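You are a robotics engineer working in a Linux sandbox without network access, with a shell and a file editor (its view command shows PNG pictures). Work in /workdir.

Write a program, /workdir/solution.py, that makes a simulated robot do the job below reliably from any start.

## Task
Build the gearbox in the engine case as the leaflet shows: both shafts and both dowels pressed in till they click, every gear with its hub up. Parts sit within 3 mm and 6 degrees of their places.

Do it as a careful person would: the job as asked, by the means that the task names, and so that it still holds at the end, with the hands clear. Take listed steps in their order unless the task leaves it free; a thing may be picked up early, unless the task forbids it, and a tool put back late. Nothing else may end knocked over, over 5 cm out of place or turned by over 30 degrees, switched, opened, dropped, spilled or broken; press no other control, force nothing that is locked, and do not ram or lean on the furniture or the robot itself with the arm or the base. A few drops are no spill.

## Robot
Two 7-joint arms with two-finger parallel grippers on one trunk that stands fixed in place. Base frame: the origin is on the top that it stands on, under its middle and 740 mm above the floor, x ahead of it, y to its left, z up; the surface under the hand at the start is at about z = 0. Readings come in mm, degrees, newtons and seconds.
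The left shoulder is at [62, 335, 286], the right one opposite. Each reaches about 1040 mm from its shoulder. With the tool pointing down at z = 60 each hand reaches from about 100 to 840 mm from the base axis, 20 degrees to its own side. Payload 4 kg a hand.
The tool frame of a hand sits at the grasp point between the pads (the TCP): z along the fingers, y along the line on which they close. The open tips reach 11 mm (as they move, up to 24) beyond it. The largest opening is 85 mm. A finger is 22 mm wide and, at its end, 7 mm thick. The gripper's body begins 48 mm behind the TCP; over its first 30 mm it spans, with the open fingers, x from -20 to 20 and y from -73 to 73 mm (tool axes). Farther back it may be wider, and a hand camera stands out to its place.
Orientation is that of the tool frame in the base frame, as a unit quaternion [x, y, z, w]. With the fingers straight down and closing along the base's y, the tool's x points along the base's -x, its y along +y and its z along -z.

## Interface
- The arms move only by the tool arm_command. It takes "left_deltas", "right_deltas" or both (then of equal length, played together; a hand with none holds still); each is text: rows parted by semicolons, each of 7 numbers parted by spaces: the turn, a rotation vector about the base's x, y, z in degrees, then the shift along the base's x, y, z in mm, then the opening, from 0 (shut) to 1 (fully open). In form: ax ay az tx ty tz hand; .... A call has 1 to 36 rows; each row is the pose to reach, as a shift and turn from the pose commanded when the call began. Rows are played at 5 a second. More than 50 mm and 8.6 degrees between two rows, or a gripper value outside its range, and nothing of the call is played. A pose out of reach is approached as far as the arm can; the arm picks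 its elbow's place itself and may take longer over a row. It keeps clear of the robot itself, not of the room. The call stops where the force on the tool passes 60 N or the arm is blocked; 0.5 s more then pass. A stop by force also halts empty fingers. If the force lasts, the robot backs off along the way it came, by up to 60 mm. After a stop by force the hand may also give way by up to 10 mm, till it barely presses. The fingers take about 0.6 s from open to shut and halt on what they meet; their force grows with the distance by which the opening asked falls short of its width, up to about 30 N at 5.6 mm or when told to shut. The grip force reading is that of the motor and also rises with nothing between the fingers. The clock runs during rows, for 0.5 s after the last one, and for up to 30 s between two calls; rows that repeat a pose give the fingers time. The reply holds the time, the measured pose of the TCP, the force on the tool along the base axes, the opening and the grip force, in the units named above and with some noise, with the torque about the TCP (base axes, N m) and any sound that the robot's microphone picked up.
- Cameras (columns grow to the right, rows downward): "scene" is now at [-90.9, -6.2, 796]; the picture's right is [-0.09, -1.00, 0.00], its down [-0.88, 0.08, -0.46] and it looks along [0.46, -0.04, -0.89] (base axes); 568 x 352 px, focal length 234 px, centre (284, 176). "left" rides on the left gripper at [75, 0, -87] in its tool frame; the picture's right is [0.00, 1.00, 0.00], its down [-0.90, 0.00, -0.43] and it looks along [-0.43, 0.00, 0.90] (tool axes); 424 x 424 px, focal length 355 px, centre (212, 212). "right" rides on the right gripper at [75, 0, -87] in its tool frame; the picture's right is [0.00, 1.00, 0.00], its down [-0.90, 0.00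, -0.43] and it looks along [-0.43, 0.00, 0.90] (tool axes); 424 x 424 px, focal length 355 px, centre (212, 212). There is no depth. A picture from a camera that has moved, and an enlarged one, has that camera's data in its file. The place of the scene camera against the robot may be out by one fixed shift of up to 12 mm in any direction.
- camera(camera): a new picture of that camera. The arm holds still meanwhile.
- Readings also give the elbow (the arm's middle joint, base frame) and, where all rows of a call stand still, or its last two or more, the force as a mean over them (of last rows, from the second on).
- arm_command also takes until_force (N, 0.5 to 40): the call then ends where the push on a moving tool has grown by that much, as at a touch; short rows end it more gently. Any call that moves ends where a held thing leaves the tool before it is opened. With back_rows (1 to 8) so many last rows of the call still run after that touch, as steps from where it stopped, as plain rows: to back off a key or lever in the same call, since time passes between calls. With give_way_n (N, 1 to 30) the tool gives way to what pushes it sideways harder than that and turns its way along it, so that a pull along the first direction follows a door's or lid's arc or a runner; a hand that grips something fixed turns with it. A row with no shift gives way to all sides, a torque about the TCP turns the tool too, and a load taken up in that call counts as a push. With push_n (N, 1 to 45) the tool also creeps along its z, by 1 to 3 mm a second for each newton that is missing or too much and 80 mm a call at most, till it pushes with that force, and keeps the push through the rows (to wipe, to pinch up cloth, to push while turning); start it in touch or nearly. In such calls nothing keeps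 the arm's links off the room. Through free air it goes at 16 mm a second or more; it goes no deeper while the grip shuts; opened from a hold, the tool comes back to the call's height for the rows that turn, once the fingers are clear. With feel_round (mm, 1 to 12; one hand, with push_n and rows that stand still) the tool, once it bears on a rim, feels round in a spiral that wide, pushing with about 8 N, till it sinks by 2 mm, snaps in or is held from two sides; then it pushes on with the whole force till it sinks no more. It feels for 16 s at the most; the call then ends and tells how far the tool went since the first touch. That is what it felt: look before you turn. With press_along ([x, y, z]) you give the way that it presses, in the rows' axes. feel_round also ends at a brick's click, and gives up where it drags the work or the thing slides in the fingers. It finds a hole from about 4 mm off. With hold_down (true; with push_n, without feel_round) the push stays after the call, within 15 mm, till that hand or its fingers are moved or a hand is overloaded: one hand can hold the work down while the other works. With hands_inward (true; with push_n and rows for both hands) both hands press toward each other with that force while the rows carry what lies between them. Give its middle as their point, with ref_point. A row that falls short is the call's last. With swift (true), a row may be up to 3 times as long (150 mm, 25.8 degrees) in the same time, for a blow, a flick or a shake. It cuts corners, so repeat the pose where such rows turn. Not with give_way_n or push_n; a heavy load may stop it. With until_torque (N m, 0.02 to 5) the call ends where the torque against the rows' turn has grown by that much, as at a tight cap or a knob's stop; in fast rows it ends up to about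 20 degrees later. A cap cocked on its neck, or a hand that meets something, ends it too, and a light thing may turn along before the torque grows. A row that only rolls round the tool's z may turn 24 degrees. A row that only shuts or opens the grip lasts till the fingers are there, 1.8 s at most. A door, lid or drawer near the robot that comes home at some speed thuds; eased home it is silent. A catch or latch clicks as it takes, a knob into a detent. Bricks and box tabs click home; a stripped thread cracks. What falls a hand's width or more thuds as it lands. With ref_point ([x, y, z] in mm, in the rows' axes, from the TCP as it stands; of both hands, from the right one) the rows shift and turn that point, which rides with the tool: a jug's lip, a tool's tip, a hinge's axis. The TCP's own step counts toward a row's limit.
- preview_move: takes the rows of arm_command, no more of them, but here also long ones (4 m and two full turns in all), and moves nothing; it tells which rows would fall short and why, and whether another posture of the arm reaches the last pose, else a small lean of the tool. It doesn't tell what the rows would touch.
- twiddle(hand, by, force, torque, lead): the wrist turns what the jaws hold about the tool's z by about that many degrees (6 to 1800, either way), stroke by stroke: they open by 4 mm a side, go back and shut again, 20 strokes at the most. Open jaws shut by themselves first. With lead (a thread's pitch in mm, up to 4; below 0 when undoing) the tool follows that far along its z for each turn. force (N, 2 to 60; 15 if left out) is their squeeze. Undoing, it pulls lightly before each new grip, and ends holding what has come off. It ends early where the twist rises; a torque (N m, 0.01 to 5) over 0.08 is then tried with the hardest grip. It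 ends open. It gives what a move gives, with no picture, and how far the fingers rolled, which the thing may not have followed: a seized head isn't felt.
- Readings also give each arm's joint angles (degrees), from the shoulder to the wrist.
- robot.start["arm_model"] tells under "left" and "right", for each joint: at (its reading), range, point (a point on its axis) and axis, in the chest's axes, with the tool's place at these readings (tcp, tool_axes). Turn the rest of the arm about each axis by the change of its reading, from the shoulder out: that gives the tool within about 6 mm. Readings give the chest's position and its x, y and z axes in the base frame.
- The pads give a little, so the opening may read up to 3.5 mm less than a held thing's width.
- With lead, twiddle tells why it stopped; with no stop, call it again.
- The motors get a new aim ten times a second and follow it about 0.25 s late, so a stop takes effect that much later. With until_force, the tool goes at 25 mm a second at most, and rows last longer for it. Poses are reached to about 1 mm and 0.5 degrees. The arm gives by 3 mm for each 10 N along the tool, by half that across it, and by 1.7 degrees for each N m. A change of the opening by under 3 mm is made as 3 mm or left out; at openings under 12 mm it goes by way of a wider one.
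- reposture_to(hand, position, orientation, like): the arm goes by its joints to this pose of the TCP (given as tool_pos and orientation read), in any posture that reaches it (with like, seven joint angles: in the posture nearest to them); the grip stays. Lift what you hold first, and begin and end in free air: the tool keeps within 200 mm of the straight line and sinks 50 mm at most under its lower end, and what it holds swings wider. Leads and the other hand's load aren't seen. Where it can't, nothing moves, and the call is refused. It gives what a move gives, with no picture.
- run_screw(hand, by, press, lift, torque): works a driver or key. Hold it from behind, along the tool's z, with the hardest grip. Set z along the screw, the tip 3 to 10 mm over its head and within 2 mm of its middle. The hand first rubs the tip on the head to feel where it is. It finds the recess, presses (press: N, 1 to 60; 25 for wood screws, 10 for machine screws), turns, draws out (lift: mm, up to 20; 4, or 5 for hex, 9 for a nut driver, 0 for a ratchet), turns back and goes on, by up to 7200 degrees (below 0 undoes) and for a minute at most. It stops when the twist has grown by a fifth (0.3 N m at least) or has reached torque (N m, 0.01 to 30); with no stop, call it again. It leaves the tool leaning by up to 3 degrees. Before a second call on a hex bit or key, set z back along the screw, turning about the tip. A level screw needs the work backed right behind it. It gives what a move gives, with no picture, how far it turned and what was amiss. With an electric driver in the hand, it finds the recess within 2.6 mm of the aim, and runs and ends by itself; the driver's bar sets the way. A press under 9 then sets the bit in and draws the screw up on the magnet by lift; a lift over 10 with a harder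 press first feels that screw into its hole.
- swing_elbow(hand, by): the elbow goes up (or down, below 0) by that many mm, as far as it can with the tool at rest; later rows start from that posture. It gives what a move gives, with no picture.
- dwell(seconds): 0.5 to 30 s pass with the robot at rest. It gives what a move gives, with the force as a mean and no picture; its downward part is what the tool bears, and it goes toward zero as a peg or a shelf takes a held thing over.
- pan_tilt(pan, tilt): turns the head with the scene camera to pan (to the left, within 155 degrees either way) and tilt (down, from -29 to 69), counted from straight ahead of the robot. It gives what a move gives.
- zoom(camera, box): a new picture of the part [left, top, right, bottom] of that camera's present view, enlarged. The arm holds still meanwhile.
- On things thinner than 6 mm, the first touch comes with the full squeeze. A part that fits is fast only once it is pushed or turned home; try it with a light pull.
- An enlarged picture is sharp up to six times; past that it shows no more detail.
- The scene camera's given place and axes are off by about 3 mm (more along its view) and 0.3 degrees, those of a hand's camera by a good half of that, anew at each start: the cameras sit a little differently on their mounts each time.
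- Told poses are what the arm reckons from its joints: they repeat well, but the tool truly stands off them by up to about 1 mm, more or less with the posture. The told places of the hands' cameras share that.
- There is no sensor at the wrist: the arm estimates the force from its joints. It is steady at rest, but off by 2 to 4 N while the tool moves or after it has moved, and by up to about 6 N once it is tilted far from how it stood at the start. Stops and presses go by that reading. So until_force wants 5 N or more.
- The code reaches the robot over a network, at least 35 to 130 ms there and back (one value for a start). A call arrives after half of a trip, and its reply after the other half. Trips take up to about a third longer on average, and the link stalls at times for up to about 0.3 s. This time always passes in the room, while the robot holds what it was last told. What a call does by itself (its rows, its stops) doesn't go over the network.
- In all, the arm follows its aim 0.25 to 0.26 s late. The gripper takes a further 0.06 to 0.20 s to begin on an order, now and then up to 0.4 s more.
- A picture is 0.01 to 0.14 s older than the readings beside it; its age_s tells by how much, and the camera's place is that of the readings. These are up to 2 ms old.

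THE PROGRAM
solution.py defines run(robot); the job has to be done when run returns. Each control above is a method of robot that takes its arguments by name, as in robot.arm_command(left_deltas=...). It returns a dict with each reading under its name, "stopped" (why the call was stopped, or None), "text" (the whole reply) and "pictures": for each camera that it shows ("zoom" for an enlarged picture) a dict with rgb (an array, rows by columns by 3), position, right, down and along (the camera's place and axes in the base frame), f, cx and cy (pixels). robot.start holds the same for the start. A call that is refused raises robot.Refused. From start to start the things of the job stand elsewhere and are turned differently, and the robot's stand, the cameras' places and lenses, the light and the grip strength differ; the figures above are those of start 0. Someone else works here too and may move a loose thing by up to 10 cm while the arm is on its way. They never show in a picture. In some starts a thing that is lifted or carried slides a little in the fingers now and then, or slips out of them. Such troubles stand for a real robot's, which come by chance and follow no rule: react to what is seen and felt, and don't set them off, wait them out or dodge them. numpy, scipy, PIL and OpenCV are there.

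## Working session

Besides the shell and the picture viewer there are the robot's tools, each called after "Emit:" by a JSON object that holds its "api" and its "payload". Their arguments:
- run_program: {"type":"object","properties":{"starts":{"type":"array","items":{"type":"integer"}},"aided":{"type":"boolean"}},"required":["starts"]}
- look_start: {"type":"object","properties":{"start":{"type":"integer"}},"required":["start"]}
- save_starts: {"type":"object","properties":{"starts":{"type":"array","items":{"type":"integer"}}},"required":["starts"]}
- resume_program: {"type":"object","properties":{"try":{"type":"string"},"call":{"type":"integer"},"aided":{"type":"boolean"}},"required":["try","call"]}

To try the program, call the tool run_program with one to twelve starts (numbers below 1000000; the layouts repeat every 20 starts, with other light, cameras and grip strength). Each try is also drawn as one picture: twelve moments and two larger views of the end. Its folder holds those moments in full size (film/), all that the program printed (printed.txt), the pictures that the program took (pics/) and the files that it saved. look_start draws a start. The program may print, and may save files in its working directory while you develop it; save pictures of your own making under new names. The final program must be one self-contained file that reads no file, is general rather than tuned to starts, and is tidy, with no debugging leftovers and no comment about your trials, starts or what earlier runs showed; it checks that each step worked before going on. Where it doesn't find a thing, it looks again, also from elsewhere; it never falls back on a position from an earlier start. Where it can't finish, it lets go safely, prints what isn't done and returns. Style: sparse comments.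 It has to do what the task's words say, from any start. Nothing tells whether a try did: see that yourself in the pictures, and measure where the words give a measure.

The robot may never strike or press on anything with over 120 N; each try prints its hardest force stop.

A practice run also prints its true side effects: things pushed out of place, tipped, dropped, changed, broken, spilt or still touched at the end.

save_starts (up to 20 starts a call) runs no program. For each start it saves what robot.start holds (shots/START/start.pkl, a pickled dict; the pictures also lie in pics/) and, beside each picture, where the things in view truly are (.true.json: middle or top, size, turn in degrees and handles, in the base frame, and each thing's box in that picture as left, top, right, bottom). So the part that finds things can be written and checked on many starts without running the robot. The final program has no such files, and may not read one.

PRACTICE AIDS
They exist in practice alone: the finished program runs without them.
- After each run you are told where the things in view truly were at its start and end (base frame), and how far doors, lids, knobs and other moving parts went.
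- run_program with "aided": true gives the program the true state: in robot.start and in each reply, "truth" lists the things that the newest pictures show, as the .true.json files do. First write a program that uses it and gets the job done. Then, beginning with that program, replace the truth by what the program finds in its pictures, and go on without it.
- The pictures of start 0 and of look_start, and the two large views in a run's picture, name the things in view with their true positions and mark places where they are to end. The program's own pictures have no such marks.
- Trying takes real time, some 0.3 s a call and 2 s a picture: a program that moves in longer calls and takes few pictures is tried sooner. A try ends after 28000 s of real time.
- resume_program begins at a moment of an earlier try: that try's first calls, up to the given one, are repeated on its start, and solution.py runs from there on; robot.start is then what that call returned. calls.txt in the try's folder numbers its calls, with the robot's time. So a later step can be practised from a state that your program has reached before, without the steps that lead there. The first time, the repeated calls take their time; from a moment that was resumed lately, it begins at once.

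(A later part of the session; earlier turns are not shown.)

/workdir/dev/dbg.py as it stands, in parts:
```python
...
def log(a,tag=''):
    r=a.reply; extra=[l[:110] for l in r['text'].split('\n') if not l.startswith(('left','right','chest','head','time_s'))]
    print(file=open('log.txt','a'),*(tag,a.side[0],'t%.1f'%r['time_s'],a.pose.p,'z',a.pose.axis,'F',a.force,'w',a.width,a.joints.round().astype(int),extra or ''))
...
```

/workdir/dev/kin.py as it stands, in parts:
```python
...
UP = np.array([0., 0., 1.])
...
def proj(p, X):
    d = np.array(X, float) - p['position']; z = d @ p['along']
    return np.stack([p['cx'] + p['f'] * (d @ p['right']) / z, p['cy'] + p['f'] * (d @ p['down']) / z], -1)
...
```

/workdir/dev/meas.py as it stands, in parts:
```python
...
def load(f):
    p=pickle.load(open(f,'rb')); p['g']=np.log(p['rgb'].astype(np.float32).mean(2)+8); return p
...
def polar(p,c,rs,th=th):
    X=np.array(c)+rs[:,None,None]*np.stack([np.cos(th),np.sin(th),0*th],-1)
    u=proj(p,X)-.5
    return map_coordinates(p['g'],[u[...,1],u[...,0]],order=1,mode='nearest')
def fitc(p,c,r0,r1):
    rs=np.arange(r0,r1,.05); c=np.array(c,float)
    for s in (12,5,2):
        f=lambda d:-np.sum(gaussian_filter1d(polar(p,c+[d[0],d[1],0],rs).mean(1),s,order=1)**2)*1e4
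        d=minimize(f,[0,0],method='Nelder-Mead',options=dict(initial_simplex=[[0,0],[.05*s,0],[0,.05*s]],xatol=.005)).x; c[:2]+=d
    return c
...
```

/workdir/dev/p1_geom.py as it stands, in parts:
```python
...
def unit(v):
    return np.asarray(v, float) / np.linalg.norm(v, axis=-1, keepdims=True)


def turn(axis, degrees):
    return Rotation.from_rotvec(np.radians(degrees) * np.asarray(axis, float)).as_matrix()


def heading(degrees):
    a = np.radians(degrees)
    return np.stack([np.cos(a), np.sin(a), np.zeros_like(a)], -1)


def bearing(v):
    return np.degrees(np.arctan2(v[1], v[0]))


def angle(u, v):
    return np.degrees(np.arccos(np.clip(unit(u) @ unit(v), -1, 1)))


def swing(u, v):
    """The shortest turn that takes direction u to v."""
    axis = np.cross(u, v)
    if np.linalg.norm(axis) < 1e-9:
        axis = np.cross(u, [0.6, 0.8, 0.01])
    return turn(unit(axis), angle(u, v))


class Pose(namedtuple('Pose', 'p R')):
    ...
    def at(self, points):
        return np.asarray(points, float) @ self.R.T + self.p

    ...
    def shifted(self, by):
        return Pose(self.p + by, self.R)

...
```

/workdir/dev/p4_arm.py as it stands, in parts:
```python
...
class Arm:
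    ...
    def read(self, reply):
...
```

Emit:
{"api": "run_program", "payload": {"starts": [22,23,24,25,26,27,28,29,30], "aided": true}}

```text
start 22: the program ran to its end; ended at 26 s after 20 calls; force stops 0; side effects: none; picture: runs/011_start22/film.png
truly, at the start (base frame, mm): largest silver gear middle [237.0, 308.0, 20.0], turned 127.0 degrees; small black gear middle [475.0, 150.0, 20.0], turned 147.0 degrees; large silver gear middle [296.0, 426.0, 15.0], turned -55.0 degrees; middle black gear middle [196.0, -278.0, 8.0], turned -45.0 degrees; small silver gear middle [457.0, 35.0, 20.0], turned 3.0 degrees; large black gear middle [180.0, -62.0, 8.0], turned -147.0 degrees; smallest silver gear middle [197.0, 181.0, 8.0], turned 133.0 degrees; bronze bush middle [476.0, -248.0, 18.0], turned -88.0 degrees; black main shaft middle [440.0, -130.0, 71.0], turned -90.0 degrees; silver countershaft middle [440.0, -190.0, 71.0], turned -90.0 degrees; hollow dowel middle [411.0, 203.0, 17.0], turned 169.0 degrees; gearbox leaflet middle [616.0, 7.0, 133.0], turned -91.0 degrees; gearbox parts board middle [350.0, 60.0, 15.0], turned -90.0 degrees; left engine case middle [321.0, 60.0, 27.0], turned -90.0 degrees; orange shop t-shirt middle [408.0, 633.0, 44.0], its own corners (two of the hem, then the upper outer ends) [[400.0, 727.0, 3.0], [426.0, 623.0, 2.0], [279.0, 714.0, 12.0], [467.0, 702.0, 1.0]], the middle of its top edge [376.0, 523.0, 5.0], 12% lying open
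truly, at the end (base frame, mm): largest silver gear middle [237.0, 308.0, 20.0], turned 127.0 degrees; small black gear middle [475.0, 150.0, 20.0], turned 147.0 degrees; large silver gear middle [296.0, 426.0, 15.0], turned -55.0 degrees; middle black gear middle [196.0, -278.0, 8.0], turned -45.0 degrees; small silver gear middle [457.0, 35.0, 20.0], turned 3.0 degrees; large black gear middle [180.0, -62.0, 8.0], turned -147.0 degrees; smallest silver gear middle [197.0, 181.0, 8.0], turned 133.0 degrees; bronze bush middle [476.0, -248.0, 18.0], turned -88.0 degrees; black main shaft middle [440.0, -130.0, 71.0], turned -90.0 degrees; silver countershaft middle [440.0, -190.0, 71.0], turned -90.0 degrees; hollow dowel middle [411.0, 203.0, 17.0], turned 169.0 degrees; orange shop t-shirt middle [408.0, 633.0, 44.0], its own corners (two of the hem, then the upper outer ends) [[400.0, 727.0, 3.0], [426.0, 623.0, 2.0], [279.0, 714.0, 12.0], [467.0, 702.0, 1.0]], the middle of its top edge [376.0, 523.0, 5.0], 12% lying open; left engine case middle [321.0, 60.0, 27.0], turned -90.0 degrees

start 23: the program ran to its end; ended at 40 s after 20 calls; force stops 0; side effects: none; picture: runs/011_start23/film.png
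truly, at the start (base frame, mm): largest silver gear middle [127.0, 121.0, 8.0], turned 13.0 degrees; small black gear middle [248.0, -228.0, 20.0], turned -175.0 degrees; large silver gear middle [405.0, 318.0, 17.0], turned 160.0 degrees; middle black gear middle [205.0, -357.0, 20.0], turned -38.0 degrees; small silver gear middle [313.0, 138.0, 20.0], turned -112.0 degrees; large black gear middle [150.0, -121.0, 14.0], turned -84.0 degrees; smallest silver gear middle [149.0, 266.0, 8.0], turned 57.0 degrees; bronze bush middle [271.0, -373.0, 18.0], turned 36.0 degrees; black main shaft middle [390.0, -230.0, 71.0], turned -90.0 degrees; silver countershaft middle [390.0, -290.0, 71.0], turned -90.0 degrees; hollow dowel middle [364.0, 109.0, 17.0], turned -90.0 degrees; hollow dowel middle [429.0, -157.0, 17.0], turned -159.0 degrees; left engine case middle [271.0, -40.0, 27.0], turned -90.0 degrees; gearbox leaflet middle [565.0, -91.0, 133.0], turned -90.0 degrees; gearbox parts board middle [300.0, -40.0, 15.0], turned -90.0 degrees
truly, at the end (base frame, mm): largest silver gear middle [127.0, 121.0, 8.0], turned 13.0 degrees; small black gear middle [248.0, -228.0, 20.0], turned -175.0 degrees; large silver gear middle [405.0, 318.0, 17.0], turned 160.0 degrees; middle black gear middle [205.0, -357.0, 20.0], turned -38.0 degrees; small silver gear middle [313.0, 138.0, 20.0], turned -112.0 degrees; large black gear middle [150.0, -121.0, 14.0], turned -84.0 degrees; smallest silver gear middle [149.0, 266.0, 8.0], turned 57.0 degrees; bronze bush middle [271.0, -373.0, 18.0], turned 36.0 degrees; black main shaft middle [390.0, -230.0, 71.0], turned -90.0 degrees; silver countershaft middle [390.0, -290.0, 71.0], turned -90.0 degrees; hollow dowel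 middle [364.0, 109.0, 17.0], turned -90.0 degrees; hollow dowel middle [429.0, -157.0, 17.0], turned -159.0 degrees; orange shop t-shirt middle [357.0, 533.0, 44.0], its own corners (two of the hem, then the upper outer ends) [[349.0, 627.0, 3.0], [376.0, 523.0, 2.0], [229.0, 614.0, 12.0], [417.0, 602.0, 1.0]], the middle of its top edge [326.0, 423.0, 5.0], 12% lying open; left engine case middle [271.0, -40.0, 27.0], turned -90.0 degrees

start 24: the program ran to its end; ended at 25 s after 20 calls; force stops 0; side effects: none; picture: runs/011_start24/film.png
truly, at the start (base frame, mm): largest silver gear middle [235.0, 286.0, 20.0], turned -122.0 degrees; small black gear middle [449.0, 34.0, 20.0], turned 32.0 degrees; large silver gear middle [430.0, 296.0, 20.0], turned -16.0 degrees; middle black gear middle [183.0, -326.0, 8.0], turned 73.0 degrees; small silver gear middle [469.0, 101.0, 20.0], turned 113.0 degrees; large black gear middle [199.0, -107.0, 14.0], turned -139.0 degrees; smallest silver gear middle [191.0, 185.0, 8.0], turned -30.0 degrees; bronze bush middle [203.0, -418.0, 6.0], turned 160.0 degrees; black main shaft middle [440.0, -230.0, 71.0], turned -90.0 degrees; silver countershaft middle [440.0, -290.0, 71.0], turned -90.0 degrees; hollow dowel middle [310.0, 118.0, 17.0], turned 146.0 degrees; hollow dowel middle [501.0, 177.0, 5.0], turned 177.0 degrees; left engine case middle [321.0, -40.0, 27.0], turned -90.0 degrees; gearbox parts board middle [350.0, -40.0, 15.0], turned -90.0 degrees; gearbox leaflet middle [621.0, 4.0, 133.0], turned -87.0 degrees
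truly, at the end (base frame, mm): largest silver gear middle [235.0, 286.0, 20.0], turned -122.0 degrees; small black gear middle [449.0, 34.0, 20.0], turned 32.0 degrees; large silver gear middle [430.0, 296.0, 20.0], turned -16.0 degrees; middle black gear middle [183.0, -326.0, 8.0], turned 73.0 degrees; small silver gear middle [469.0, 101.0, 20.0], turned 113.0 degrees; large black gear middle [199.0, -107.0, 14.0], turned -139.0 degrees; smallest silver gear middle [191.0, 185.0, 8.0], turned -30.0 degrees; bronze bush middle [203.0, -418.0, 6.0], turned 160.0 degrees; black main shaft middle [440.0, -230.0, 71.0], turned -90.0 degrees; silver countershaft middle [440.0, -290.0, 71.0], turned -90.0 degrees; hollow dowel middle [310.0, 118.0, 17.0], turned 146.0 degrees; hollow dowel middle [501.0, 177.0, 5.0], turned 177.0 degrees; orange shop t-shirt middle [408.0, 533.0, 44.0], its own corners (two of the hem, then the upper outer ends) [[400.0, 627.0, 3.0], [426.0, 523.0, 2.0], [279.0, 614.0, 12.0], [467.0, 602.0, 1.0]], the middle of its top edge [376.0, 423.0, 5.0], 12% lying open; left engine case middle [321.0, -40.0, 27.0], turned -90.0 degrees

start 25: the program ran to its end; ended at 28 s after 20 calls; force stops 0; side effects: none; picture: runs/011_start25/film.png
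truly, at the start (base frame, mm): largest silver gear middle [144.0, 133.0, 14.0], turned -160.0 degrees; small black gear middle [306.0, -141.0, 20.0], turned -180.0 degrees; large silver gear middle [394.0, 325.0, 20.0], turned 13.0 degrees; middle black gear middle [162.0, -321.0, 16.0], turned 68.0 degrees; small silver gear middle [390.0, -100.0, 20.0], turned -51.0 degrees; large black gear middle [150.0, -91.0, 14.0], turned 67.0 degrees; smallest silver gear middle [159.0, 214.0, 15.0], turned 48.0 degrees; bronze bush middle [243.0, -380.0, 6.0], turned -27.0 degrees; black main shaft middle [390.0, -180.0, 71.0], turned -90.0 degrees; silver countershaft middle [390.0, -240.0, 71.0], turned -90.0 degrees; hollow dowel middle [373.0, 134.0, 18.0], turned 75.0 degrees; gearbox leaflet middle [558.0, 21.0, 133.0], turned -94.0 degrees; gearbox parts board middle [300.0, 10.0, 15.0], turned -90.0 degrees; left engine case middle [271.0, 10.0, 27.0], turned -90.0 degrees
truly, at the end (base frame, mm): largest silver gear middle [144.0, 133.0, 14.0], turned -160.0 degrees; small black gear middle [306.0, -141.0, 20.0], turned -180.0 degrees; large silver gear middle [394.0, 325.0, 20.0], turned 13.0 degrees; middle black gear middle [162.0, -321.0, 16.0], turned 68.0 degrees; small silver gear middle [390.0, -100.0, 20.0], turned -51.0 degrees; large black gear middle [150.0, -91.0, 14.0], turned 67.0 degrees; smallest silver gear middle [159.0, 214.0, 15.0], turned 48.0 degrees; bronze bush middle [243.0, -380.0, 6.0], turned -27.0 degrees; black main shaft middle [390.0, -180.0, 71.0], turned -90.0 degrees; silver countershaft middle [390.0, -240.0, 71.0], turned -90.0 degrees; hollow dowel middle [373.0, 134.0, 18.0], turned 75.0 degrees; orange shop t-shirt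 middle [357.0, 583.0, 44.0], its own corners (two of the hem, then the upper outer ends) [[349.0, 677.0, 3.0], [376.0, 573.0, 2.0], [229.0, 664.0, 12.0], [417.0, 652.0, 1.0]], the middle of its top edge [326.0, 473.0, 5.0], 12% lying open

start 26: the program ran to its end; ended at 43 s after 20 calls; force stops 0; side effects: none; picture: runs/011_start26/film.png
truly, at the start (base frame, mm): largest silver gear middle [175.0, 319.0, 20.0], turned 154.0 degrees; small black gear middle [439.0, 88.0, 15.0], turned 49.0 degrees; large silver gear middle [200.0, 437.0, 8.0], turned -54.0 degrees; middle black gear middle [194.0, -245.0, 20.0], turned 138.0 degrees; small silver gear middle [423.0, 176.0, 20.0], turned 103.0 degrees; large black gear middle [121.0, -70.0, 8.0], turned 12.0 degrees; smallest silver gear middle [134.0, 196.0, 8.0], turned 145.0 degrees; bronze bush middle [351.0, -172.0, 18.0], turned 95.0 degrees; black main shaft middle [390.0, -130.0, 71.0], turned -90.0 degrees; silver countershaft middle [390.0, -190.0, 71.0], turned -90.0 degrees; hollow dowel middle [422.0, -162.0, 17.0], turned 177.0 degrees; gearbox leaflet middle [575.0, 47.0, 133.0], turned -88.0 degrees; gearbox parts board middle [300.0, 60.0, 15.0], turned -90.0 degrees; left engine case middle [271.0, 60.0, 27.0], turned -90.0 degrees; orange shop t-shirt middle [357.0, 633.0, 44.0], its own corners (two of the hem, then the upper outer ends) [[349.0, 727.0, 3.0], [376.0, 623.0, 2.0], [229.0, 714.0, 12.0], [417.0, 702.0, 1.0]], the middle of its top edge [325.0, 523.0, 5.0], 12% lying open
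truly, at the end (base frame, mm): largest silver gear middle [175.0, 319.0, 20.0], turned 154.0 degrees; small black gear middle [439.0, 88.0, 15.0], turned 49.0 degrees; large silver gear middle [200.0, 437.0, 8.0], turned -54.0 degrees; middle black gear middle [194.0, -245.0, 20.0], turned 138.0 degrees; small silver gear middle [423.0, 176.0, 20.0], turned 103.0 degrees; large black gear middle [121.0, -70.0, 8.0], turned 12.0 degrees; smallest silver gear middle [134.0, 196.0, 8.0], turned 145.0 degrees; black main shaft middle [390.0, -130.0, 71.0], turned -90.0 degrees; silver countershaft middle [390.0, -190.0, 71.0], turned -90.0 degrees; orange shop t-shirt middle [357.0, 633.0, 44.0], its own corners (two of the hem, then the upper outer ends) [[349.0, 727.0, 3.0], [376.0, 623.0, 2.0], [229.0, 714.0, 12.0], [417.0, 702.0, 1.0]], the middle of its top edge [325.0, 523.0, 5.0], 12% lying open; left engine case middle [271.0, 60.0, 27.0], turned -90.0 degrees; gearbox parts board middle [300.0, 60.0, 15.0], turned -90.0 degrees

start 27: the program ran to its end; ended at 41 s after 20 calls; force stops 0; side effects: none; picture: runs/011_start27/film.png
truly, at the start (base frame, mm): largest silver gear middle [133.0, 68.0, 8.0], turned 101.0 degrees; small black gear middle [414.0, -190.0, 20.0], turned -126.0 degrees; large silver gear middle [341.0, 222.0, 20.0], turned 113.0 degrees; middle black gear middle [175.0, -357.0, 20.0], turned 16.0 degrees; small silver gear middle [378.0, 114.0, 20.0], turned -121.0 degrees; large black gear middle [153.0, -131.0, 15.0], turned 56.0 degrees; smallest silver gear middle [202.0, 193.0, 20.0], turned 81.0 degrees; bronze bush middle [378.0, -438.0, 18.0], turned 7.0 degrees; black main shaft middle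 [390.0, -280.0, 71.0], turned -90.0 degrees; silver countershaft middle [390.0, -340.0, 71.0], turned -90.0 degrees; hollow dowel middle [255.0, -270.0, 17.0], turned 105.0 degrees; hollow dowel middle [427.0, -55.0, 17.0], turned 134.0 degrees; gearbox leaflet middle [561.0, -59.0, 133.0], turned -88.0 degrees; left engine case middle [271.0, -90.0, 27.0], turned -90.0 degrees; gearbox parts board middle [300.0, -90.0, 15.0], turned -90.0 degrees
truly, at the end (base frame, mm): largest silver gear middle [133.0, 68.0, 8.0], turned 101.0 degrees; small black gear middle [414.0, -190.0, 20.0], turned -126.0 degrees; large silver gear middle [341.0, 222.0, 20.0], turned 113.0 degrees; middle black gear middle [175.0, -357.0, 20.0], turned 16.0 degrees; small silver gear middle [378.0, 114.0, 20.0], turned -121.0 degrees; large black gear middle [153.0, -131.0, 15.0], turned 56.0 degrees; smallest silver gear middle [202.0, 193.0, 20.0], turned 81.0 degrees; bronze bush middle [378.0, -438.0, 18.0], turned 7.0 degrees; black main shaft middle [390.0, -280.0, 71.0], turned -90.0 degrees; silver countershaft middle [390.0, -340.0, 71.0], turned -90.0 degrees; hollow dowel middle [255.0, -270.0, 17.0], turned 105.0 degrees; hollow dowel middle [427.0, -55.0, 17.0], turned 134.0 degrees; orange shop t-shirt middle [357.0, 483.0, 44.0], its own corners (two of the hem, then the upper outer ends) [[349.0, 577.0, 3.0], [376.0, 473.0, 2.0], [229.0, 564.0, 12.0], [417.0, 552.0, 1.0]], the middle of its top edge [326.0, 373.0, 5.0], 12% lying open; left engine case middle [271.0, -90.0, 27.0], turned -90.0 degrees; gearbox parts board middle [300.0, -90.0, 15.0], turned -90.0 degrees

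start 28: the program ran to its end; ended at 25 s after 20 calls; force stops 0; side effects: none; picture: runs/011_start28/film.png
truly, at the start (base frame, mm): largest silver gear middle [126.0, 190.0, 8.0], turned 3.0 degrees; small black gear middle [418.0, 128.0, 20.0], turned 112.0 degrees; large silver gear middle [422.0, 381.0, 20.0], turned 166.0 degrees; middle black gear middle [207.0, -198.0, 20.0], turned 61.0 degrees; small silver gear middle [356.0, 265.0, 20.0], turned -143.0 degrees; large black gear middle [310.0, -174.0, 20.0], turned -51.0 degrees; smallest silver gear middle [219.0, 396.0, 20.0], turned 159.0 degrees; bronze bush middle [272.0, -248.0, 18.0], turned -113.0 degrees; black main shaft middle [390.0, -130.0, 71.0], turned -90.0 degrees; silver countershaft middle [390.0, -190.0, 71.0], turned -90.0 degrees; gearbox leaflet middle [566.0, 108.0, 133.0], turned -93.0 degrees; gearbox parts board middle [300.0, 60.0, 15.0], turned -90.0 degrees; left engine case middle [271.0, 60.0, 27.0], turned -90.0 degrees; orange shop t-shirt middle [358.0, 633.0, 44.0], its own corners (two of the hem, then the upper outer ends) [[350.0, 727.0, 3.0], [376.0, 623.0, 2.0], [229.0, 714.0, 12.0], [417.0, 702.0, 1.0]], the middle of its top edge [326.0, 523.0, 5.0], 12% lying open
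truly, at the end (base frame, mm): largest silver gear middle [126.0, 190.0, 8.0], turned 3.0 degrees; small black gear middle [418.0, 128.0, 20.0], turned 112.0 degrees; large silver gear middle [422.0, 381.0, 20.0], turned 166.0 degrees; middle black gear middle [207.0, -198.0, 20.0], turned 61.0 degrees; small silver gear middle [356.0, 265.0, 20.0], turned -143.0 degrees; large black gear middle [310.0, -174.0, 20.0], turned -51.0 degrees; smallest silver gear middle [219.0, 396.0, 20.0], turned 159.0 degrees; bronze bush middle [272.0, -248.0, 18.0], turned -113.0 degrees; black main shaft middle [390.0, -130.0, 71.0], turned -90.0 degrees; silver countershaft middle [390.0, -190.0, 71.0], turned -90.0 degrees; orange shop t-shirt middle [358.0, 633.0, 44.0], its own corners (two of the hem, then the upper outer ends) [[350.0, 727.0, 3.0], [376.0, 623.0, 2.0], [229.0, 714.0, 12.0], [417.0, 702.0, 1.0]], the middle of its top edge [326.0, 523.0, 5.0], 12% lying open; left engine case middle [271.0, 60.0, 27.0], turned -90.0 degrees; gearbox parts board middle [300.0, 60.0, 15.0], turned -90.0 degrees

start 29: the program ran to its end; ended at 30 s after 20 calls; force stops 0; side effects: none; picture: runs/011_start29/film.png
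truly, at the start (base frame, mm): largest silver gear middle [199.0, 174.0, 15.0], turned -164.0 degrees; small black gear middle [328.0, -264.0, 20.0], turned 144.0 degrees; large silver gear middle [369.0, 290.0, 20.0], turned 35.0 degrees; middle black gear middle [199.0, -371.0, 8.0], turned -20.0 degrees; small silver gear middle [449.0, 67.0, 20.0], turned 7.0 degrees; large black gear middle [184.0, -36.0, 8.0], turned 155.0 degrees; smallest silver gear middle [209.0, 294.0, 15.0], turned 32.0 degrees; bronze bush middle [452.0, -379.0, 18.0], turned 115.0 degrees; black main shaft middle [440.0, -230.0, 71.0], turned -90.0 degrees; silver countershaft middle [440.0, -290.0, 71.0], turned -90.0 degrees; hollow dowel middle [479.0, -125.0, 17.0], turned -140.0 degrees; gearbox leaflet middle [613.0, -43.0, 133.0], turned -89.0 degrees; gearbox parts board middle [350.0, -40.0, 15.0], turned -90.0 degrees; left engine case middle [321.0, -40.0, 27.0], turned -90.0 degrees
truly, at the end (base frame, mm): largest silver gear middle [199.0, 174.0, 15.0], turned -164.0 degrees; small black gear middle [328.0, -264.0, 20.0], turned 144.0 degrees; large silver gear middle [369.0, 290.0, 20.0], turned 35.0 degrees; middle black gear middle [199.0, -371.0, 8.0], turned -20.0 degrees; small silver gear middle [449.0, 67.0, 20.0], turned 7.0 degrees; large black gear middle [184.0, -36.0, 8.0], turned 155.0 degrees; smallest silver gear middle [209.0, 294.0, 15.0], turned 32.0 degrees; black main shaft middle [440.0, -230.0, 71.0], turned -90.0 degrees; silver countershaft middle [440.0, -290.0, 71.0], turned -90.0 degrees; orange shop t-shirt middle [407.0, 533.0, 44.0], its own corners (two of the hem, then the upper outer ends) [[399.0, 627.0, 3.0], [426.0, 523.0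, 2.0], [279.0, 614.0, 12.0], [467.0, 602.0, 1.0]], the middle of its top edge [376.0, 423.0, 5.0], 12% lying open; left engine case middle [321.0, -40.0, 27.0], turned -90.0 degrees

start 30: the program ran to its end; ended at 30 s after 20 calls; force stops 0; side effects: none; picture: runs/011_start30/film.png
truly, at the start (base frame, mm): largest silver gear middle [194.0, 416.0, 14.0], turned -166.0 degrees; small black gear middle [366.0, -44.0, 20.0], turned 77.0 degrees; large silver gear middle [367.0, 342.0, 20.0], turned 32.0 degrees; middle black gear middle [177.0, -195.0, 8.0], turned -22.0 degrees; small silver gear middle [467.0, 8.0, 20.0], turned 98.0 degrees; large black gear middle [197.0, 84.0, 8.0], turned 83.0 degrees; smallest silver gear middle [183.0, 323.0, 8.0], turned -14.0 degrees; bronze bush middle [298.0, -233.0, 18.0], turned 85.0 degrees; black main shaft middle [440.0, -80.0, 71.0], turned -90.0 degrees; silver countershaft middle [440.0, -140.0, 71.0], turned -90.0 degrees; hollow dowel middle [416.0, 24.0, 19.0], turned -85.0 degrees; hollow dowel middle [507.0, 175.0, 5.0], turned -47.0 degrees; left engine case middle [321.0, 110.0, 27.0], turned -90.0 degrees; gearbox parts board middle [350.0, 110.0, 15.0], turned -90.0 degrees; gearbox leaflet middle [625.0, 110.0, 133.0], turned -90.0 degrees
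truly, at the end (base frame, mm): largest silver gear middle [194.0, 416.0, 14.0], turned -166.0 degrees; small black gear middle [366.0, -44.0, 20.0], turned 77.0 degrees; large silver gear middle [367.0, 342.0, 20.0], turned 32.0 degrees; middle black gear middle [177.0, -195.0, 8.0], turned -22.0 degrees; small silver gear middle [467.0, 8.0, 20.0], turned 98.0 degrees; large black gear middle [197.0, 84.0, 8.0], turned 83.0 degrees; smallest silver gear middle [183.0, 323.0, 8.0], turned -14.0 degrees; bronze bush middle [298.0, -233.0, 18.0], turned 85.0 degrees; black main shaft middle [440.0, -80.0, 71.0], turned -90.0 degrees; silver countershaft middle [440.0, -140.0, 71.0], turned -90.0 degrees; hollow dowel middle [416.0, 24.0, 19.0], turned -85.0 degrees; hollow dowel middle [507.0, 175.0, 5.0], turned -47.0 degrees; orange shop t-shirt middle [407.0, 683.0, 44.0], its own corners (two of the hem, then the upper outer ends) [[399.0, 777.0, 3.0], [426.0, 673.0, 2.0], [278.0, 764.0, 12.0], [467.0, 752.0, 1.0]], the middle of its top edge [375.0, 573.0, 5.0], 12% lying open; left engine case middle [321.0, 110.0, 27.0], turned -90.0 degrees; gearbox parts board middle [350.0, 110.0, 15.0], turned -90.0 degrees
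```

```bash
cd /workdir; cat > /tmp/a.py <<'E'
import sys; sys.path.insert(0,'/workdir/dev')
from meas import *
D='runs/005_start0/'
for nm,c,ro,N in(('g52',[342.65,233,26.8],26,30),('g38',[233.8,154.3,26.9],19,22),('g45',[442.2,55.6,26.9],22.5,26),('g36',[275.2,-331.3,28.5],18,20),('g29',[456.4,-139,27.9],14.3,16)):
    for f in sorted(glob.glob(D+nm+'_*.pkl'))[1:]:
        p=load(f); k=fitc(p,c,7,12.5); t=np.radians(np.arange(0,360,.25)); rs=np.arange(ro-5,ro+1,.05)
        best=[]
        for dz in np.arange(3,7.1,.25):
            P=polar(p,k-[0,0,dz],rs,t); F=(P*np.exp(-1j*N*t)).mean(1); F3=(P*np.exp(-3j*N*t)).mean(1); best.append((abs(F[30:90]).mean()+abs(F3[30:90]).mean(),dz))
        dz=max(best)[1]
        if nm in('g52','g38','g45'):
            P=polar(p,k-[0,0,dz],rs,t); ph=np.angle((P*np.exp(-1j*N*t)).mean(1)[30:90].sum()); fr=((N*t+ph)/(2*np.pi)+.5)%1-.5
            bins=np.clip((abs(fr)*80).astype(int),0,39); M=np.stack([np.median(P[:,bins==b],1) for b in range(40)],1)
            tip=rs[np.argmin(np.gradient(gaussian_filter1d(M[:,0],1.5)))]; root=rs[np.argmin(np.gradient(gaussian_filter1d(M[:,39],1.5)))]
            print(nm,dz,'tip %.2f root %.2f'%(tip,root),'halfwidth/pitch',[(round(d,1),(np.argmin(np.gradient(M[np.argmin(abs(rs-tip+d))]))+.5)/80) for d in(.3,.8,1.6,2.4,3.0)])
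        else: print(nm,dz)
# case outline
p=pickle.load(open('runs/004_start0/case.pkl','rb'))[0]
a=np.arange(-130,130,.25); b=np.arange(-85,85,.25)
Xs=np.stack([321+0*a[None]-b[:,None],-40-a[None]+0*b[:,None],38.5+0*a[None]+0*b[:,None]],-1)
u=(proj(p,Xs)-.5).astype(np.float32); im=cv2.remap(p['rgb'],u[...,0],u[...,1],cv2.INTER_CUBIC)
for v in range(-120,130,20): im[::3,int((v+130)*4)]=(255,0,0) if v else (0,255,0)
for v in range(-80,85,20): im[int((v+85)*4),::3]=(255,0,0) if v else (0,255,0)
Image.fromarray(im).save('/tmp/m.png')
# shafts
out=[]
for n,y in(('main_all',-230),('counter_all',-290)):
    p=pickle.load(open(D+n+'.pkl','rb')); d=np.array([440,y,70])-p['position']; e=unit(np.cross(d,UP)); print(n,'elev',np.degrees(np.arcsin(unit(d)[2])))
    a=np.arange(-16,16,1/7); z=np.arange(136,20,-1/7)
    Xs=np.array([440,y,0])+a[None,:,None]*e+z[:,None,None]*UP
    u=(proj(p,Xs)-.5).astype(np.float32); im=cv2.remap(p['rgb'],u[...,0],u[...,1],cv2.INTER_CUBIC); im=(255*(im/255.)**.55).astype(np.uint8)
    for v in range(30,136,10): im[int((136-v)*7),::3]=(255,0,0) if v!=100 else (0,255,0)
    for v in (-8,-6,0,6,8): im[::6,int((v+16)*7)]=(255,0,0)
    out.append(im[:812,:224])
Image.fromarray(np.hstack(out)).save('/tmp/m2.png')
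E
python3 /tmp/a.py | sed 's/np.float64//g'
```

```text
g52 5.5 tip 26.00 root 24.50 halfwidth/pitch [(0.3, (0.00625)), (0.8, (0.00625)), (1.6, (0.00625)), (2.4, (0.00625)), (3.0, (0.00625))]
g52 4.25 tip 23.65 root 24.70 halfwidth/pitch [(0.3, (0.01875)), (0.8, (0.01875)), (1.6, (0.01875)), (2.4, (0.01875)), (3.0, (0.01875))]
g38 5.75 tip 14.45 root 17.40 halfwidth/pitch [(0.3, (0.49375)), (0.8, (0.00625)), (1.6, (0.00625)), (2.4, (0.00625)), (3.0, (0.00625))]
g38 5.5 tip 14.25 root 17.45 halfwidth/pitch [(0.3, (0.40625)), (0.8, (0.40625)), (1.6, (0.40625)), (2.4, (0.40625)), (3.0, (0.40625))]
g45 5.25 tip 20.00 root 21.00 halfwidth/pitch [(0.3, (0.36875)), (0.8, (0.49375)), (1.6, (0.49375)), (2.4, (0.49375)), (3.0, (0.49375))]
g45 3.0 tip 20.00 root 20.75 halfwidth/pitch [(0.3, (0.25625)), (0.8, (0.49375)), (1.6, (0.36875)), (2.4, (0.49375)), (3.0, (0.36875))]
g36 6.5
g36 7.0
g29 6.75
g29 7.0
main_all elev -58.66491063130446
counter_all elev -58.728116012834334
numpy/_core/fromnumeric.py:3860: RuntimeWarning: Mean of empty slice.
  return _methods._mean(a, axis=axis, dtype=dtype,
numpy/_core/_methods.py:136: RuntimeWarning: invalid value encountered in divide
  ret = um.true_divide(
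```

View /tmp/m.png

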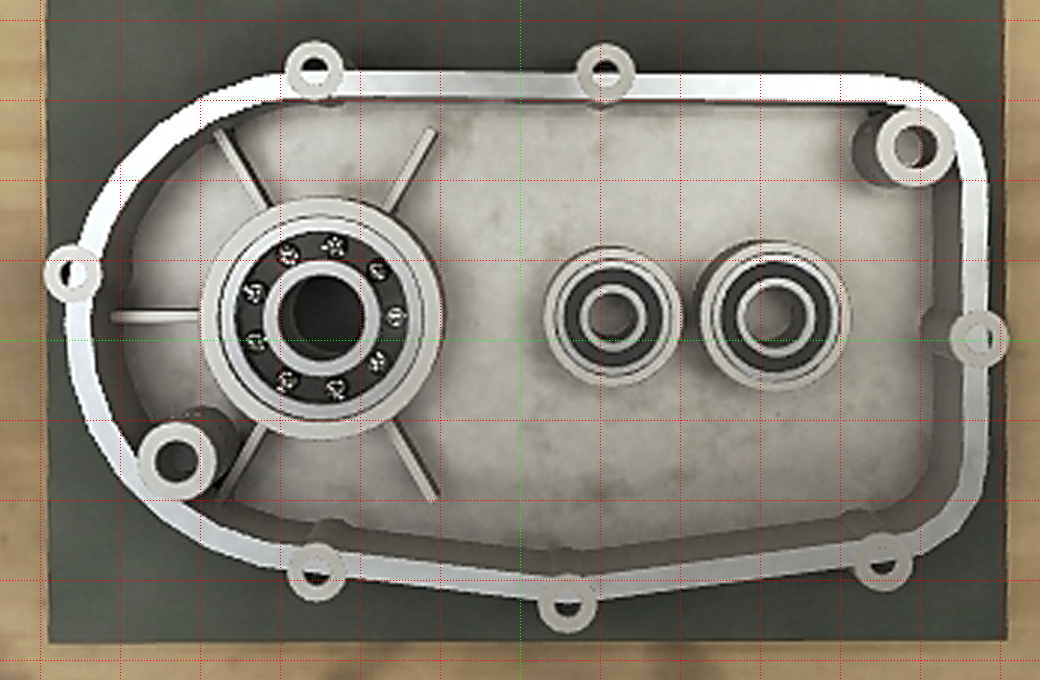

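View /tmp/m2.png

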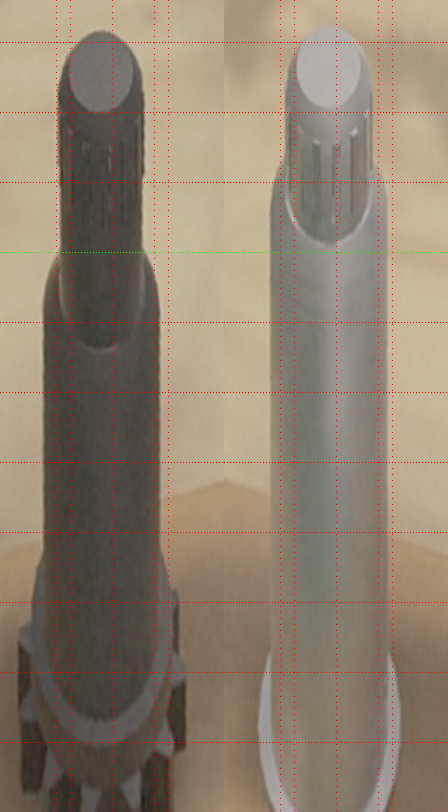

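```bash
cd /workdir; cat > dev/p2_shapes.py <<'E'

# ---------------------------------------------------------------- shapes
# A contour is an array of rows: a point on an edge, then the direction of that edge.

def ring(radius, z, centre=(0, 0), count=48, facing=None):
    out = heading(np.arange(count) * 360 / count)
    if facing is not None:
        out = out[out @ facing > 0]
    return np.hstack([out * radius + [*centre, z], np.cross(Z, out)])


def strokes(corners, spacing):
    rows = []
    for a, b in zip(corners[:-1], corners[1:]):
        a, b = np.array(a, float), np.array(b, float)
        count = int(np.linalg.norm(b - a) / spacing) + 1
        rows += [np.r_[a + (b - a) * (k + .5) / count, unit(b - a)] for k in range(count)]
    return np.array(rows)


def sides(radius, low, high, eye, spacing=1.0):
    """The two lines along which a cylinder round the z axis stands out when seen from the eye."""
    away = np.degrees(np.arccos(min(radius / max(np.hypot(*eye[:2]), 1e-6), 1)))
    z = np.arange(low + spacing / 2, high, spacing)[:, None] * Z
    points = np.vstack([z + radius * heading(bearing(eye) + s * away) for s in (-1, 1)])
    return np.hstack([points, np.tile(Z, (len(points), 1))])


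def tilts(step, most):
    rings = [(t, d) for t in np.arange(step, most + 1, step)
             for d in np.linspace(0, 360, round(6.3 * t / step), endpoint=False)]
    return [np.eye(3)] + [turn(heading(d), t) for t, d in rings]


def lying(step, span):
    return [turn(Z, a) @ turn(Y, 90) for a in range(0, span, step)]


class Shape:
    """Lengths are in mm. A part's origin is the middle of its foot and its z axis runs up through it."""
    spins = (0,)
    two_way = False

    def sketch(self, eye):
        return self.contour(eye)


class Gear(Shape):
    height, face, module = 16.0, 10.0, 1.6

    def __init__(self, teeth, dark):
        self.dark = dark
        self.pitch = teeth * self.module / 2
        self.radius = self.pitch + self.module
        self.spins = np.arange(10) * 36 / teeth
        flank = [(-1.7, .30), (0, .24), (1.6, .10)]
        tooth = [(self.pitch + r) * heading(s * w * 360 / teeth) for s in (-1, 1) for r, w in flank[::-s]]
        tooth = strokes(tooth, 1.3)
        self.teeth = np.vstack([(tooth.reshape(-1, 3) @ turn(Z, k * 360 / teeth).T).reshape(-1, 6)
                                for k in range(teeth)])
        self.band = ring(self.pitch, 0, count=144)
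        self.band[:, 3:] = unit(self.band[:, :3])
        self.hub = np.vstack([ring(8.7, self.height, count=72), ring(12, self.height, count=48)])
        self.bore = ring(8.7, 0, count=120)

    def outline(self, rim, eye):
        if eye[2] < 0:
            return np.vstack([rim, self.bore])
        rim = rim + [0, 0, self.face, 0, 0, 0]
        sight = rim[:, :3] + (eye - rim[:, :3]) * (self.height - self.face) / max(eye[2] - self.face, 1)
        return np.vstack([rim[np.hypot(*sight[:, :2].T) > 12.2], self.hub])

    def contour(self, eye):
        return self.outline(self.teeth, eye)

    def sketch(self, eye):
        return self.outline(self.band, eye)


class Tube(Shape):
    two_way = True

    def __init__(self, radius, bore, height, chamfer):
        self.radius, self.bore, self.height, self.chamfer = radius, bore, height, chamfer

    def contour(self, eye):
        r, h, c = self.radius, self.height, self.chamfer
        near, far = (h, 0) if eye[2] > h / 2 else (0, h)
        toward = eye * [1, 1, 0]
        steep = abs(eye[2] - h / 2) / np.linalg.norm(eye - h / 2 * Z)
        rows = [sides(r, c, h - c, eye, .7)[:None if steep < .9 else 0]]
        if steep > .25:
            rows += [ring(self.bore, near), ring(r - c, near)]
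        else:
            rows += [ring(r - c, near, facing=toward)]
        if steep < .97:
            inset = min(c * (1 - steep) * 1.5, c)
            rows += [ring(r - inset, far + np.sign(near - far) * (c - inset), facing=toward)]
        return np.vstack(rows)


class Shaft(Shape):
    height, radius = 110.0, 8.2

    def __init__(self, collar, step, dark):
        self.collar, self.step, self.dark = collar, step, dark

    def contour(self, eye):
        toward = unit(eye * [1, 1, 0] + 1e-6)
        rows = [sides(self.radius, self.collar + 5, self.step - 2, eye, 1.5),
                sides(6, self.step + 6, self.height - 2, eye),
                ring(10, self.collar, facing=toward), ring(self.radius, self.collar, facing=toward),
                ring(6.5, self.step, facing=toward)]
        return np.vstack(rows + [ring(4.5, self.height)] * int(eye[2] > self.height))


class Case(Shape):
    """Origin on the underside; x runs from the crank bearing through the main bearing to the counter bearing."""
    height, floor, deck = 26.0, 4.0, 18.5
    crank, main, counter = (-73.7, 0), (0, 0), (41.7, 0)
    bosses = (-108.2, -34.2), (74.6, 42.4)
    bolts = (-75, 62), (-2, 61), (91, -5), (67, -61), (-12, -72), (-75, -63), (-136, 11)
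    wall = np.array([(-134, 0), (-130, 24), (-117, 43), (-98, 56), (-75, 59), (66, 57), (82, 52), (89, 38), (89, -40),
                     (82, -53), (67, -58), (-12, -67), (-75, -60), (-98, -56), (-117, -43), (-130, -24), (-134, 0)])

    def __init__(self):
        rows = [ring(r, self.deck, self.main) for r in (6.4, 8.8, 12.4, 17.7)]
        rows += [ring(r, self.deck, self.counter) for r in (7.9, 10.3, 13.9, 19.2)]
        rows += [ring(r, self.deck - 1.3, self.crank, 64) for r in (11.2, 15.1, 22.3, 26.1, 31.3)]
        rows += [ring(r, 24.6, boss) for boss in self.bosses for r in (5.4, 9.8)]
        self.rows = np.vstack(rows)

    def contour(self, eye):
        return self.rows


class Panel(Shape):
    def __init__(self, corners):
        self.rows = strokes(corners, 3)

    def contour(self, eye):
        return self.rows


CASE = Case()
BOARD_SIZE = np.array([700.0, 260.0, 12.0])
BOARD = Panel([BOARD_SIZE * c for c in ((-.5, -.5, 1), (.5, -.5, 1), (.5, .5, 1), (-.5, .5, 1), (-.5, -.5, 1))])
LEAFLET_LEAN = 30.0
LEAFLET = Panel([(-210, 30, 52), (-210, 0, 0), (210, 0, 0), (210, 30, 52)])
MAIN_SHAFT, COUNTERSHAFT = Shaft(32, 79, dark=True), Shaft(16, 94, dark=False)
SILVER = [Gear(teeth, dark=False) for teeth in (36, 30, 26, 22)]
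BLACK = [Gear(teeth, dark=True) for teeth in (16, 20, 25)]
BUSH = Tube(11.9, 8.6, 11.0, .3)
DOWEL = Tube(5.0, 3.2, 22.0, .9)

E
cat > dev/p3_vision.py <<'E'

# ---------------------------------------------------------------- vision

Fit = namedtuple('Fit', 'score pose')


class Picture:
    def __init__(self, rgb, pose, f, centre):
        self.rgb, self.pose, self.f, self.centre = rgb.astype(np.float32), pose, f, np.array(centre, float)
        self.slopes = {}

    @classmethod
    def of(cls, shot, shift=0):
        pose = Pose(shot['position'] + shift, np.column_stack([shot['right'], shot['down'], shot['along']]))
        return cls(shot['rgb'], pose, shot['f'], (shot['cx'] - .5, shot['cy'] - .5))

    def project(self, points):
        local = self.pose.local(points)
        return self.centre + self.f * local[..., :2] / local[..., 2:]

    def ray(self, pixel):
        return self.pose.R @ np.r_[(np.asarray(pixel) - self.centre) / self.f, 1]

    def lift(self, pixel, z):
        ray = self.ray(pixel)
        return self.pose.p + ray * (z - self.pose.p[2]) / ray[2]

    def density(self, point):
        return self.f / self.pose.local(point)[2]

    def inside(self, pixels):
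        return ((pixels > 2) & (pixels < np.array(self.rgb.shape[1::-1]) - 3)).all(-1)

    def colour(self, points):
        u, v = self.project(points).T
        return np.stack([map_coordinates(self.rgb[..., c], [v, u], order=1, mode='nearest') for c in range(3)], -1)

    def warped(self, point, along, density, half):
        """The same view, turned to look along a direction and cut to +-half mm round a point."""
        R = swing(self.pose.axis, along) @ self.pose.R if along[2] > -.999 else np.array([-Y, -X, -Z]).T
        local = (point - self.pose.p) @ R
        size = np.ceil(np.broadcast_to(half, 2) * density).astype(int)
        f = density * local[2]
        centre = size - f * local[:2] / local[2]
        source = np.array([[self.f, 0, self.centre[0]], [0, self.f, self.centre[1]], [0, 0, 1]])
        target = np.array([[f, 0, centre[0]], [0, f, centre[1]], [0, 0, 1]])
        shrink = self.density(point) / density
        rgb = cv2.GaussianBlur(self.rgb, (0, 0), .4 * shrink) if shrink > 1.5 else self.rgb
        rgb = cv2.warpPerspective(rgb, source @ self.pose.R.T @ R @ np.linalg.inv(target), tuple(2 * size + 1),
                                  flags=cv2.INTER_CUBIC | cv2.WARP_INVERSE_MAP, borderMode=cv2.BORDER_REPLICATE)
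        return Picture(np.clip(rgb, 0, 255), Pose(self.pose.p, R), f, centre)

    def edges(self, blur):
        """Squared gradient of the log colours as complex numbers, so that light and dark sides count alike."""
        blur = max(round(blur * 2) / 2, .7)
        if blur not in self.slopes:
            smooth = cv2.GaussianBlur(np.log(self.rgb + 12), (0, 0), blur)
            slope = cv2.Scharr(smooth, -1, 1, 0) + 1j * cv2.Scharr(smooth, -1, 0, 1)
            self.slopes[blur] = ((slope * np.float32(np.hypot(blur, .8) / 13)) ** 2).mean(2)
        return self.slopes[blur]

    def directions(self, blur, faint=.07):
        edges = self.edges(blur)
        return edges / (np.abs(edges) + faint ** 2)

    def trace(self, contour, pose):
        """Points of a contour in the base frame, their pixels and the normals there."""
        points = pose.at(contour[:, :3])
        pixels = self.project(points)
        ahead = self.project(points + .05 * contour[:, 3:] @ pose.R.T) - pixels
        return points, pixels, unit(ahead[:, ::-1] * [1, -1] + 1e-12)


def sample(field, pixels):
    return map_coordinates(field, [pixels[..., 1], pixels[..., 0]], order=1)


def doubled(normals):
    return (normals[:, 0] - 1j * normals[:, 1]) ** 2


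def agreement(picture, shape, pose):
    """How much of the shape's contour lies on edges of the picture: 0 for none, near 1 for all."""
    _, pixels, normals = picture.trace(shape.contour(pose.local(picture.pose.p)), pose)
    seen = picture.inside(pixels)
    field = picture.directions(.2 * picture.density(pose.p))
    return (sample(field, pixels[seen]) * doubled(normals[seen])).real.sum() / max(seen.sum(), .6 * len(seen))


def sweep(view, shape, middle, turns, pivot):
    """Slides the shape over the whole view in each attitude and lists the best places, best first."""
    field = cv2.GaussianBlur(view.directions(.7).view(np.float32).reshape(*view.rgb.shape[:2], 2), (0, 0), .7)
    found = []
    for R in turns:
        pose = Pose(middle - R @ pivot, R)
        _, pixels, normals = view.trace(shape.sketch(pose.local(view.pose.p)), pose)
        corner = np.floor(pixels.min(0))
        cells = np.round(pixels - corner).astype(int)
        if (cells.max(0)[::-1] >= field.shape[:2]).any():
            continue
        stencil = np.zeros(cells.max(0)[::-1] + 1, np.complex64)
        np.add.at(stencil, (cells[:, 1], cells[:, 0]), doubled(normals).conj() / len(cells))
        scores = cv2.matchTemplate(field, stencil.view(np.float32).reshape(*stencil.shape, 2), cv2.TM_CCORR)
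        _, best, _, place = cv2.minMaxLoc(scores)
        found.append(Fit(best, pose.shifted(view.pose.R[:, :2] @ (place - corner) / view.density(middle))))
    return sorted(found, key=lambda fit: -fit.score)


def refine(picture, shape, pose, slack, reaches=(1.2, .6, .3)):
    """Draws the contour onto the nearest edges. The slack holds the doubt in x, y, z (mm) and their turns (deg)."""
    start = pose
    doubt = np.r_[slack[:3], np.radians(slack[3:])]
    for reach in np.repeat(reaches, 3):
        density = picture.density(pose.p)
        span = max(reach * density, 1.0)
        steps = np.linspace(-2, 2, 17)
        points, pixels, normals = picture.trace(shape.contour(pose.local(picture.pose.p)), pose)
        across = pixels[:, None] + span * steps[:, None] * normals[:, None]
        edge = (sample(picture.edges(span / 3), across) * doubled(normals)[:, None]).real.clip(0)
        pull = (edge * np.exp(-steps ** 2)) ** 1.5 + 1e-12
        offset = pull @ steps / pull.sum(1)
        strength = edge.max(1)
        weight = picture.inside(pixels) * strength / (strength + .07 ** 2) / (1 + (2 * offset) ** 2)
        local = picture.pose.local(points)
        push = np.c_[normals, -(normals * local[:, :2]).sum(1) / local[:, 2]] @ picture.pose.R.T
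        push *= picture.f / local[:, 2:]
        J = np.hstack([push, np.cross(points - pose.p, push)])
        weight *= 400 / span ** 2 / len(weight)
        gone = np.r_[pose.p - start.p, Rotation.from_matrix(pose.R @ start.R.T).as_rotvec()]
        change = np.linalg.solve(J.T * weight @ J + np.diag(doubt ** -2),
                                 J.T * weight @ (1.3 * offset * span) - gone / doubt ** 2)
        pose = Pose(pose.p + change[:3], Rotation.from_rotvec(change[3:]).as_matrix() @ pose.R)
    return Fit(agreement(picture, shape, pose), pose)


def polish(picture, shape, pose, slack):
    """Refines a rough pose; a gear is first turned so that its teeth lie on those in the picture."""
    for reaches in ((1.2, .8), (.8, .5, .3)):
        pose = max((Pose(pose.p, pose.R @ turn(Z, spin)) for spin in shape.spins),
                   key=lambda spun: agreement(picture, shape, spun))
        fit = refine(picture, shape, pose, slack, reaches)
        pose = fit.pose
    return fit


def middle_of(shape, pose):
    return pose.at(Z * shape.height / 2)


def find(picture, shape, middle, turns, within, slack, tries=3):
    """The best fit of a part whose middle lies within so many mm of the line of sight to a point."""
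    density = min(picture.density(middle), 2.0)
    size = np.hypot(shape.radius, shape.height / 2)
    view = picture.warped(middle, unit(middle - picture.pose.p), density, size + within)
    rough = sweep(view, shape, middle, turns, Z * shape.height / 2)
    return max((polish(picture, shape, fit.pose, slack) for fit in rough[:tries]), key=lambda fit: fit.score)

E
cat > dev/vt.py <<'E'
import sys,glob,pickle,time
src=''.join(open('/workdir/dev/'+f).read() for f in('p1_geom.py','p2_shapes.py','p3_vision.py'))
exec(compile(src,'lib','exec'))
from PIL import Image
np.set_printoptions(suppress=True,precision=2,linewidth=200)
NAMES={'largest silver gear':SILVER[0],'large silver gear':SILVER[1],'small silver gear':SILVER[2],'smallest silver gear':SILVER[3],'small black gear':BLACK[0],'middle black gear':BLACK[1],'large black gear':BLACK[2],'bronze bush':BUSH,'hollow dowel':DOWEL,'black main shaft':MAIN_SHAFT,'silver countershaft':COUNTERSHAFT}
def overlay(pic,items,scale=1,gamma=.7):
    im=(255*(pic.rgb/255)**gamma).astype(np.uint8); im=cv2.resize(im,None,fx=scale,fy=scale,interpolation=cv2.INTER_CUBIC)
    for sh,pose in items:
        _,px,_=pic.trace(sh.contour(pose.local(pic.pose.p)),pose)
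        for u in px:
            if np.abs(u).max()<1e4: cv2.circle(im,tuple(((u+.5)*scale-.5).round().astype(int)),1,(255,0,0),-1)
    return im
def grid(ims,cols,out='/tmp/m.png'):
    h=max(i.shape[0] for i in ims); w=max(i.shape[1] for i in ims); M=np.zeros((h*((len(ims)+cols-1)//cols),w*cols,3),np.uint8)
    for k,i in enumerate(ims): M[k//cols*h:k//cols*h+i.shape[0],k%cols*w:k%cols*w+i.shape[1]]=i
    Image.fromarray(M).save(out)
E
cat > /tmp/a.py <<'E'
exec(open('/workdir/dev/vt.py').read())
D='/workdir/runs/005_start0/'; ims=[]
for nm,sh,c in(('g52',SILVER[1],[341,234,20]),('g38',SILVER[3],[233,156,20]),('g45',SILVER[2],[441,57,20]),('g61',SILVER[0],[201,300,15]),('g36',BLACK[1],[275,-330,20]),('g29',BLACK[0],[457,-138,20]),('g43',BLACK[2],[200,-289,14]),('bush',BUSH,[297,-425,5.5]),('dw',DOWEL,[500,59,5])):
    for k,f in enumerate(sorted(glob.glob(D+nm+'_*.pkl'))):
        pic=Picture.of(pickle.load(open(f,'rb'))); t=time.time()
        fit=find(pic,sh,np.array(c,float),lying(8,180) if sh is DOWEL else tilts(9,40),8,[10,10,10,15,15,15])
        print(nm,'%.2f'%fit.score,middle_of(sh,fit.pose)-c,'tilt %.1f'%angle(fit.pose.axis,Z),'%.1fs'%(time.time()-t))
        if k==0 or (sh is DOWEL): ims.append(overlay(pic,[(sh,fit.pose)]))
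grid([cv2.resize(i,None,fx=.8,fy=.8,interpolation=cv2.INTER_AREA) for i in ims],4)
E
python3 /tmp/a.py
```

```text
g52 0.51 [ 3.3  -7.3  11.25] tilt 8.0 0.2s
g52 0.76 [ 9.87 -1.01 15.93] tilt 0.6 0.2s
g52 0.37 [ 5.41 -2.    9.44] tilt 20.5 0.2s
g38 0.76 [ 3.44 -8.33 14.45] tilt 0.8 0.2s
g38 0.78 [ 8.27 -1.64 14.39] tilt 0.6 0.2s
g38 0.72 [ 2.7  -5.07 10.6 ] tilt 1.1 0.2s
g45 0.76 [ 3.88 -8.68 15.72] tilt 0.6 0.2s
g45 0.75 [ 9.21 -1.22 15.73] tilt 0.7 0.2s
g45 0.79 [ 1.4  -1.48 17.21] tilt 1.3 0.2s
g61 0.34 [ 6.94 -4.39 11.95] tilt 18.3 0.2s
g61 0.39 [16.54 -1.58 11.44] tilt 16.6 0.2s
g61 0.55 [12.36 -1.9  17.84] tilt 12.5 0.2s
g36 0.45 [ 4.49 -6.47 15.4 ] tilt 9.7 0.2s
g36 0.52 [11.29 -1.26 10.06] tilt 3.2 0.2s
g36 0.38 [ 1.49 -0.32  3.39] tilt 7.7 0.2s
g29 0.52 [ 0.26 -1.44  4.  ] tilt 0.3 0.2s
g29 0.76 [16.45  7.65 32.07] tilt 41.7 0.2s
g29 0.60 [ 7.3 -1.1 13.3] tilt 6.6 0.2s
g43 0.70 [ 7.26 -6.95 21.09] tilt 17.7 0.2s
g43 0.55 [ 1.95 -1.03  2.06] tilt 16.9 0.2s
g43 0.69 [10.15 -1.41 20.86] tilt 17.5 0.2s
bush 0.94 [-1.37  0.38 -1.3 ] tilt 1.7 0.1s
bush 0.91 [-1.05 -0.75 -1.16] tilt 1.6 0.1s
bush 0.94 [-0.26 -1.14 -1.02] tilt 2.3 0.1s
dw 0.80 [ 1.36 -2.39  2.4 ] tilt 90.0 0.1s
dw 0.83 [ 2.79 -0.93  2.44] tilt 89.2 0.1s
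dw 0.89 [ 0.93 -1.31  2.7 ] tilt 89.7 0.1s
```

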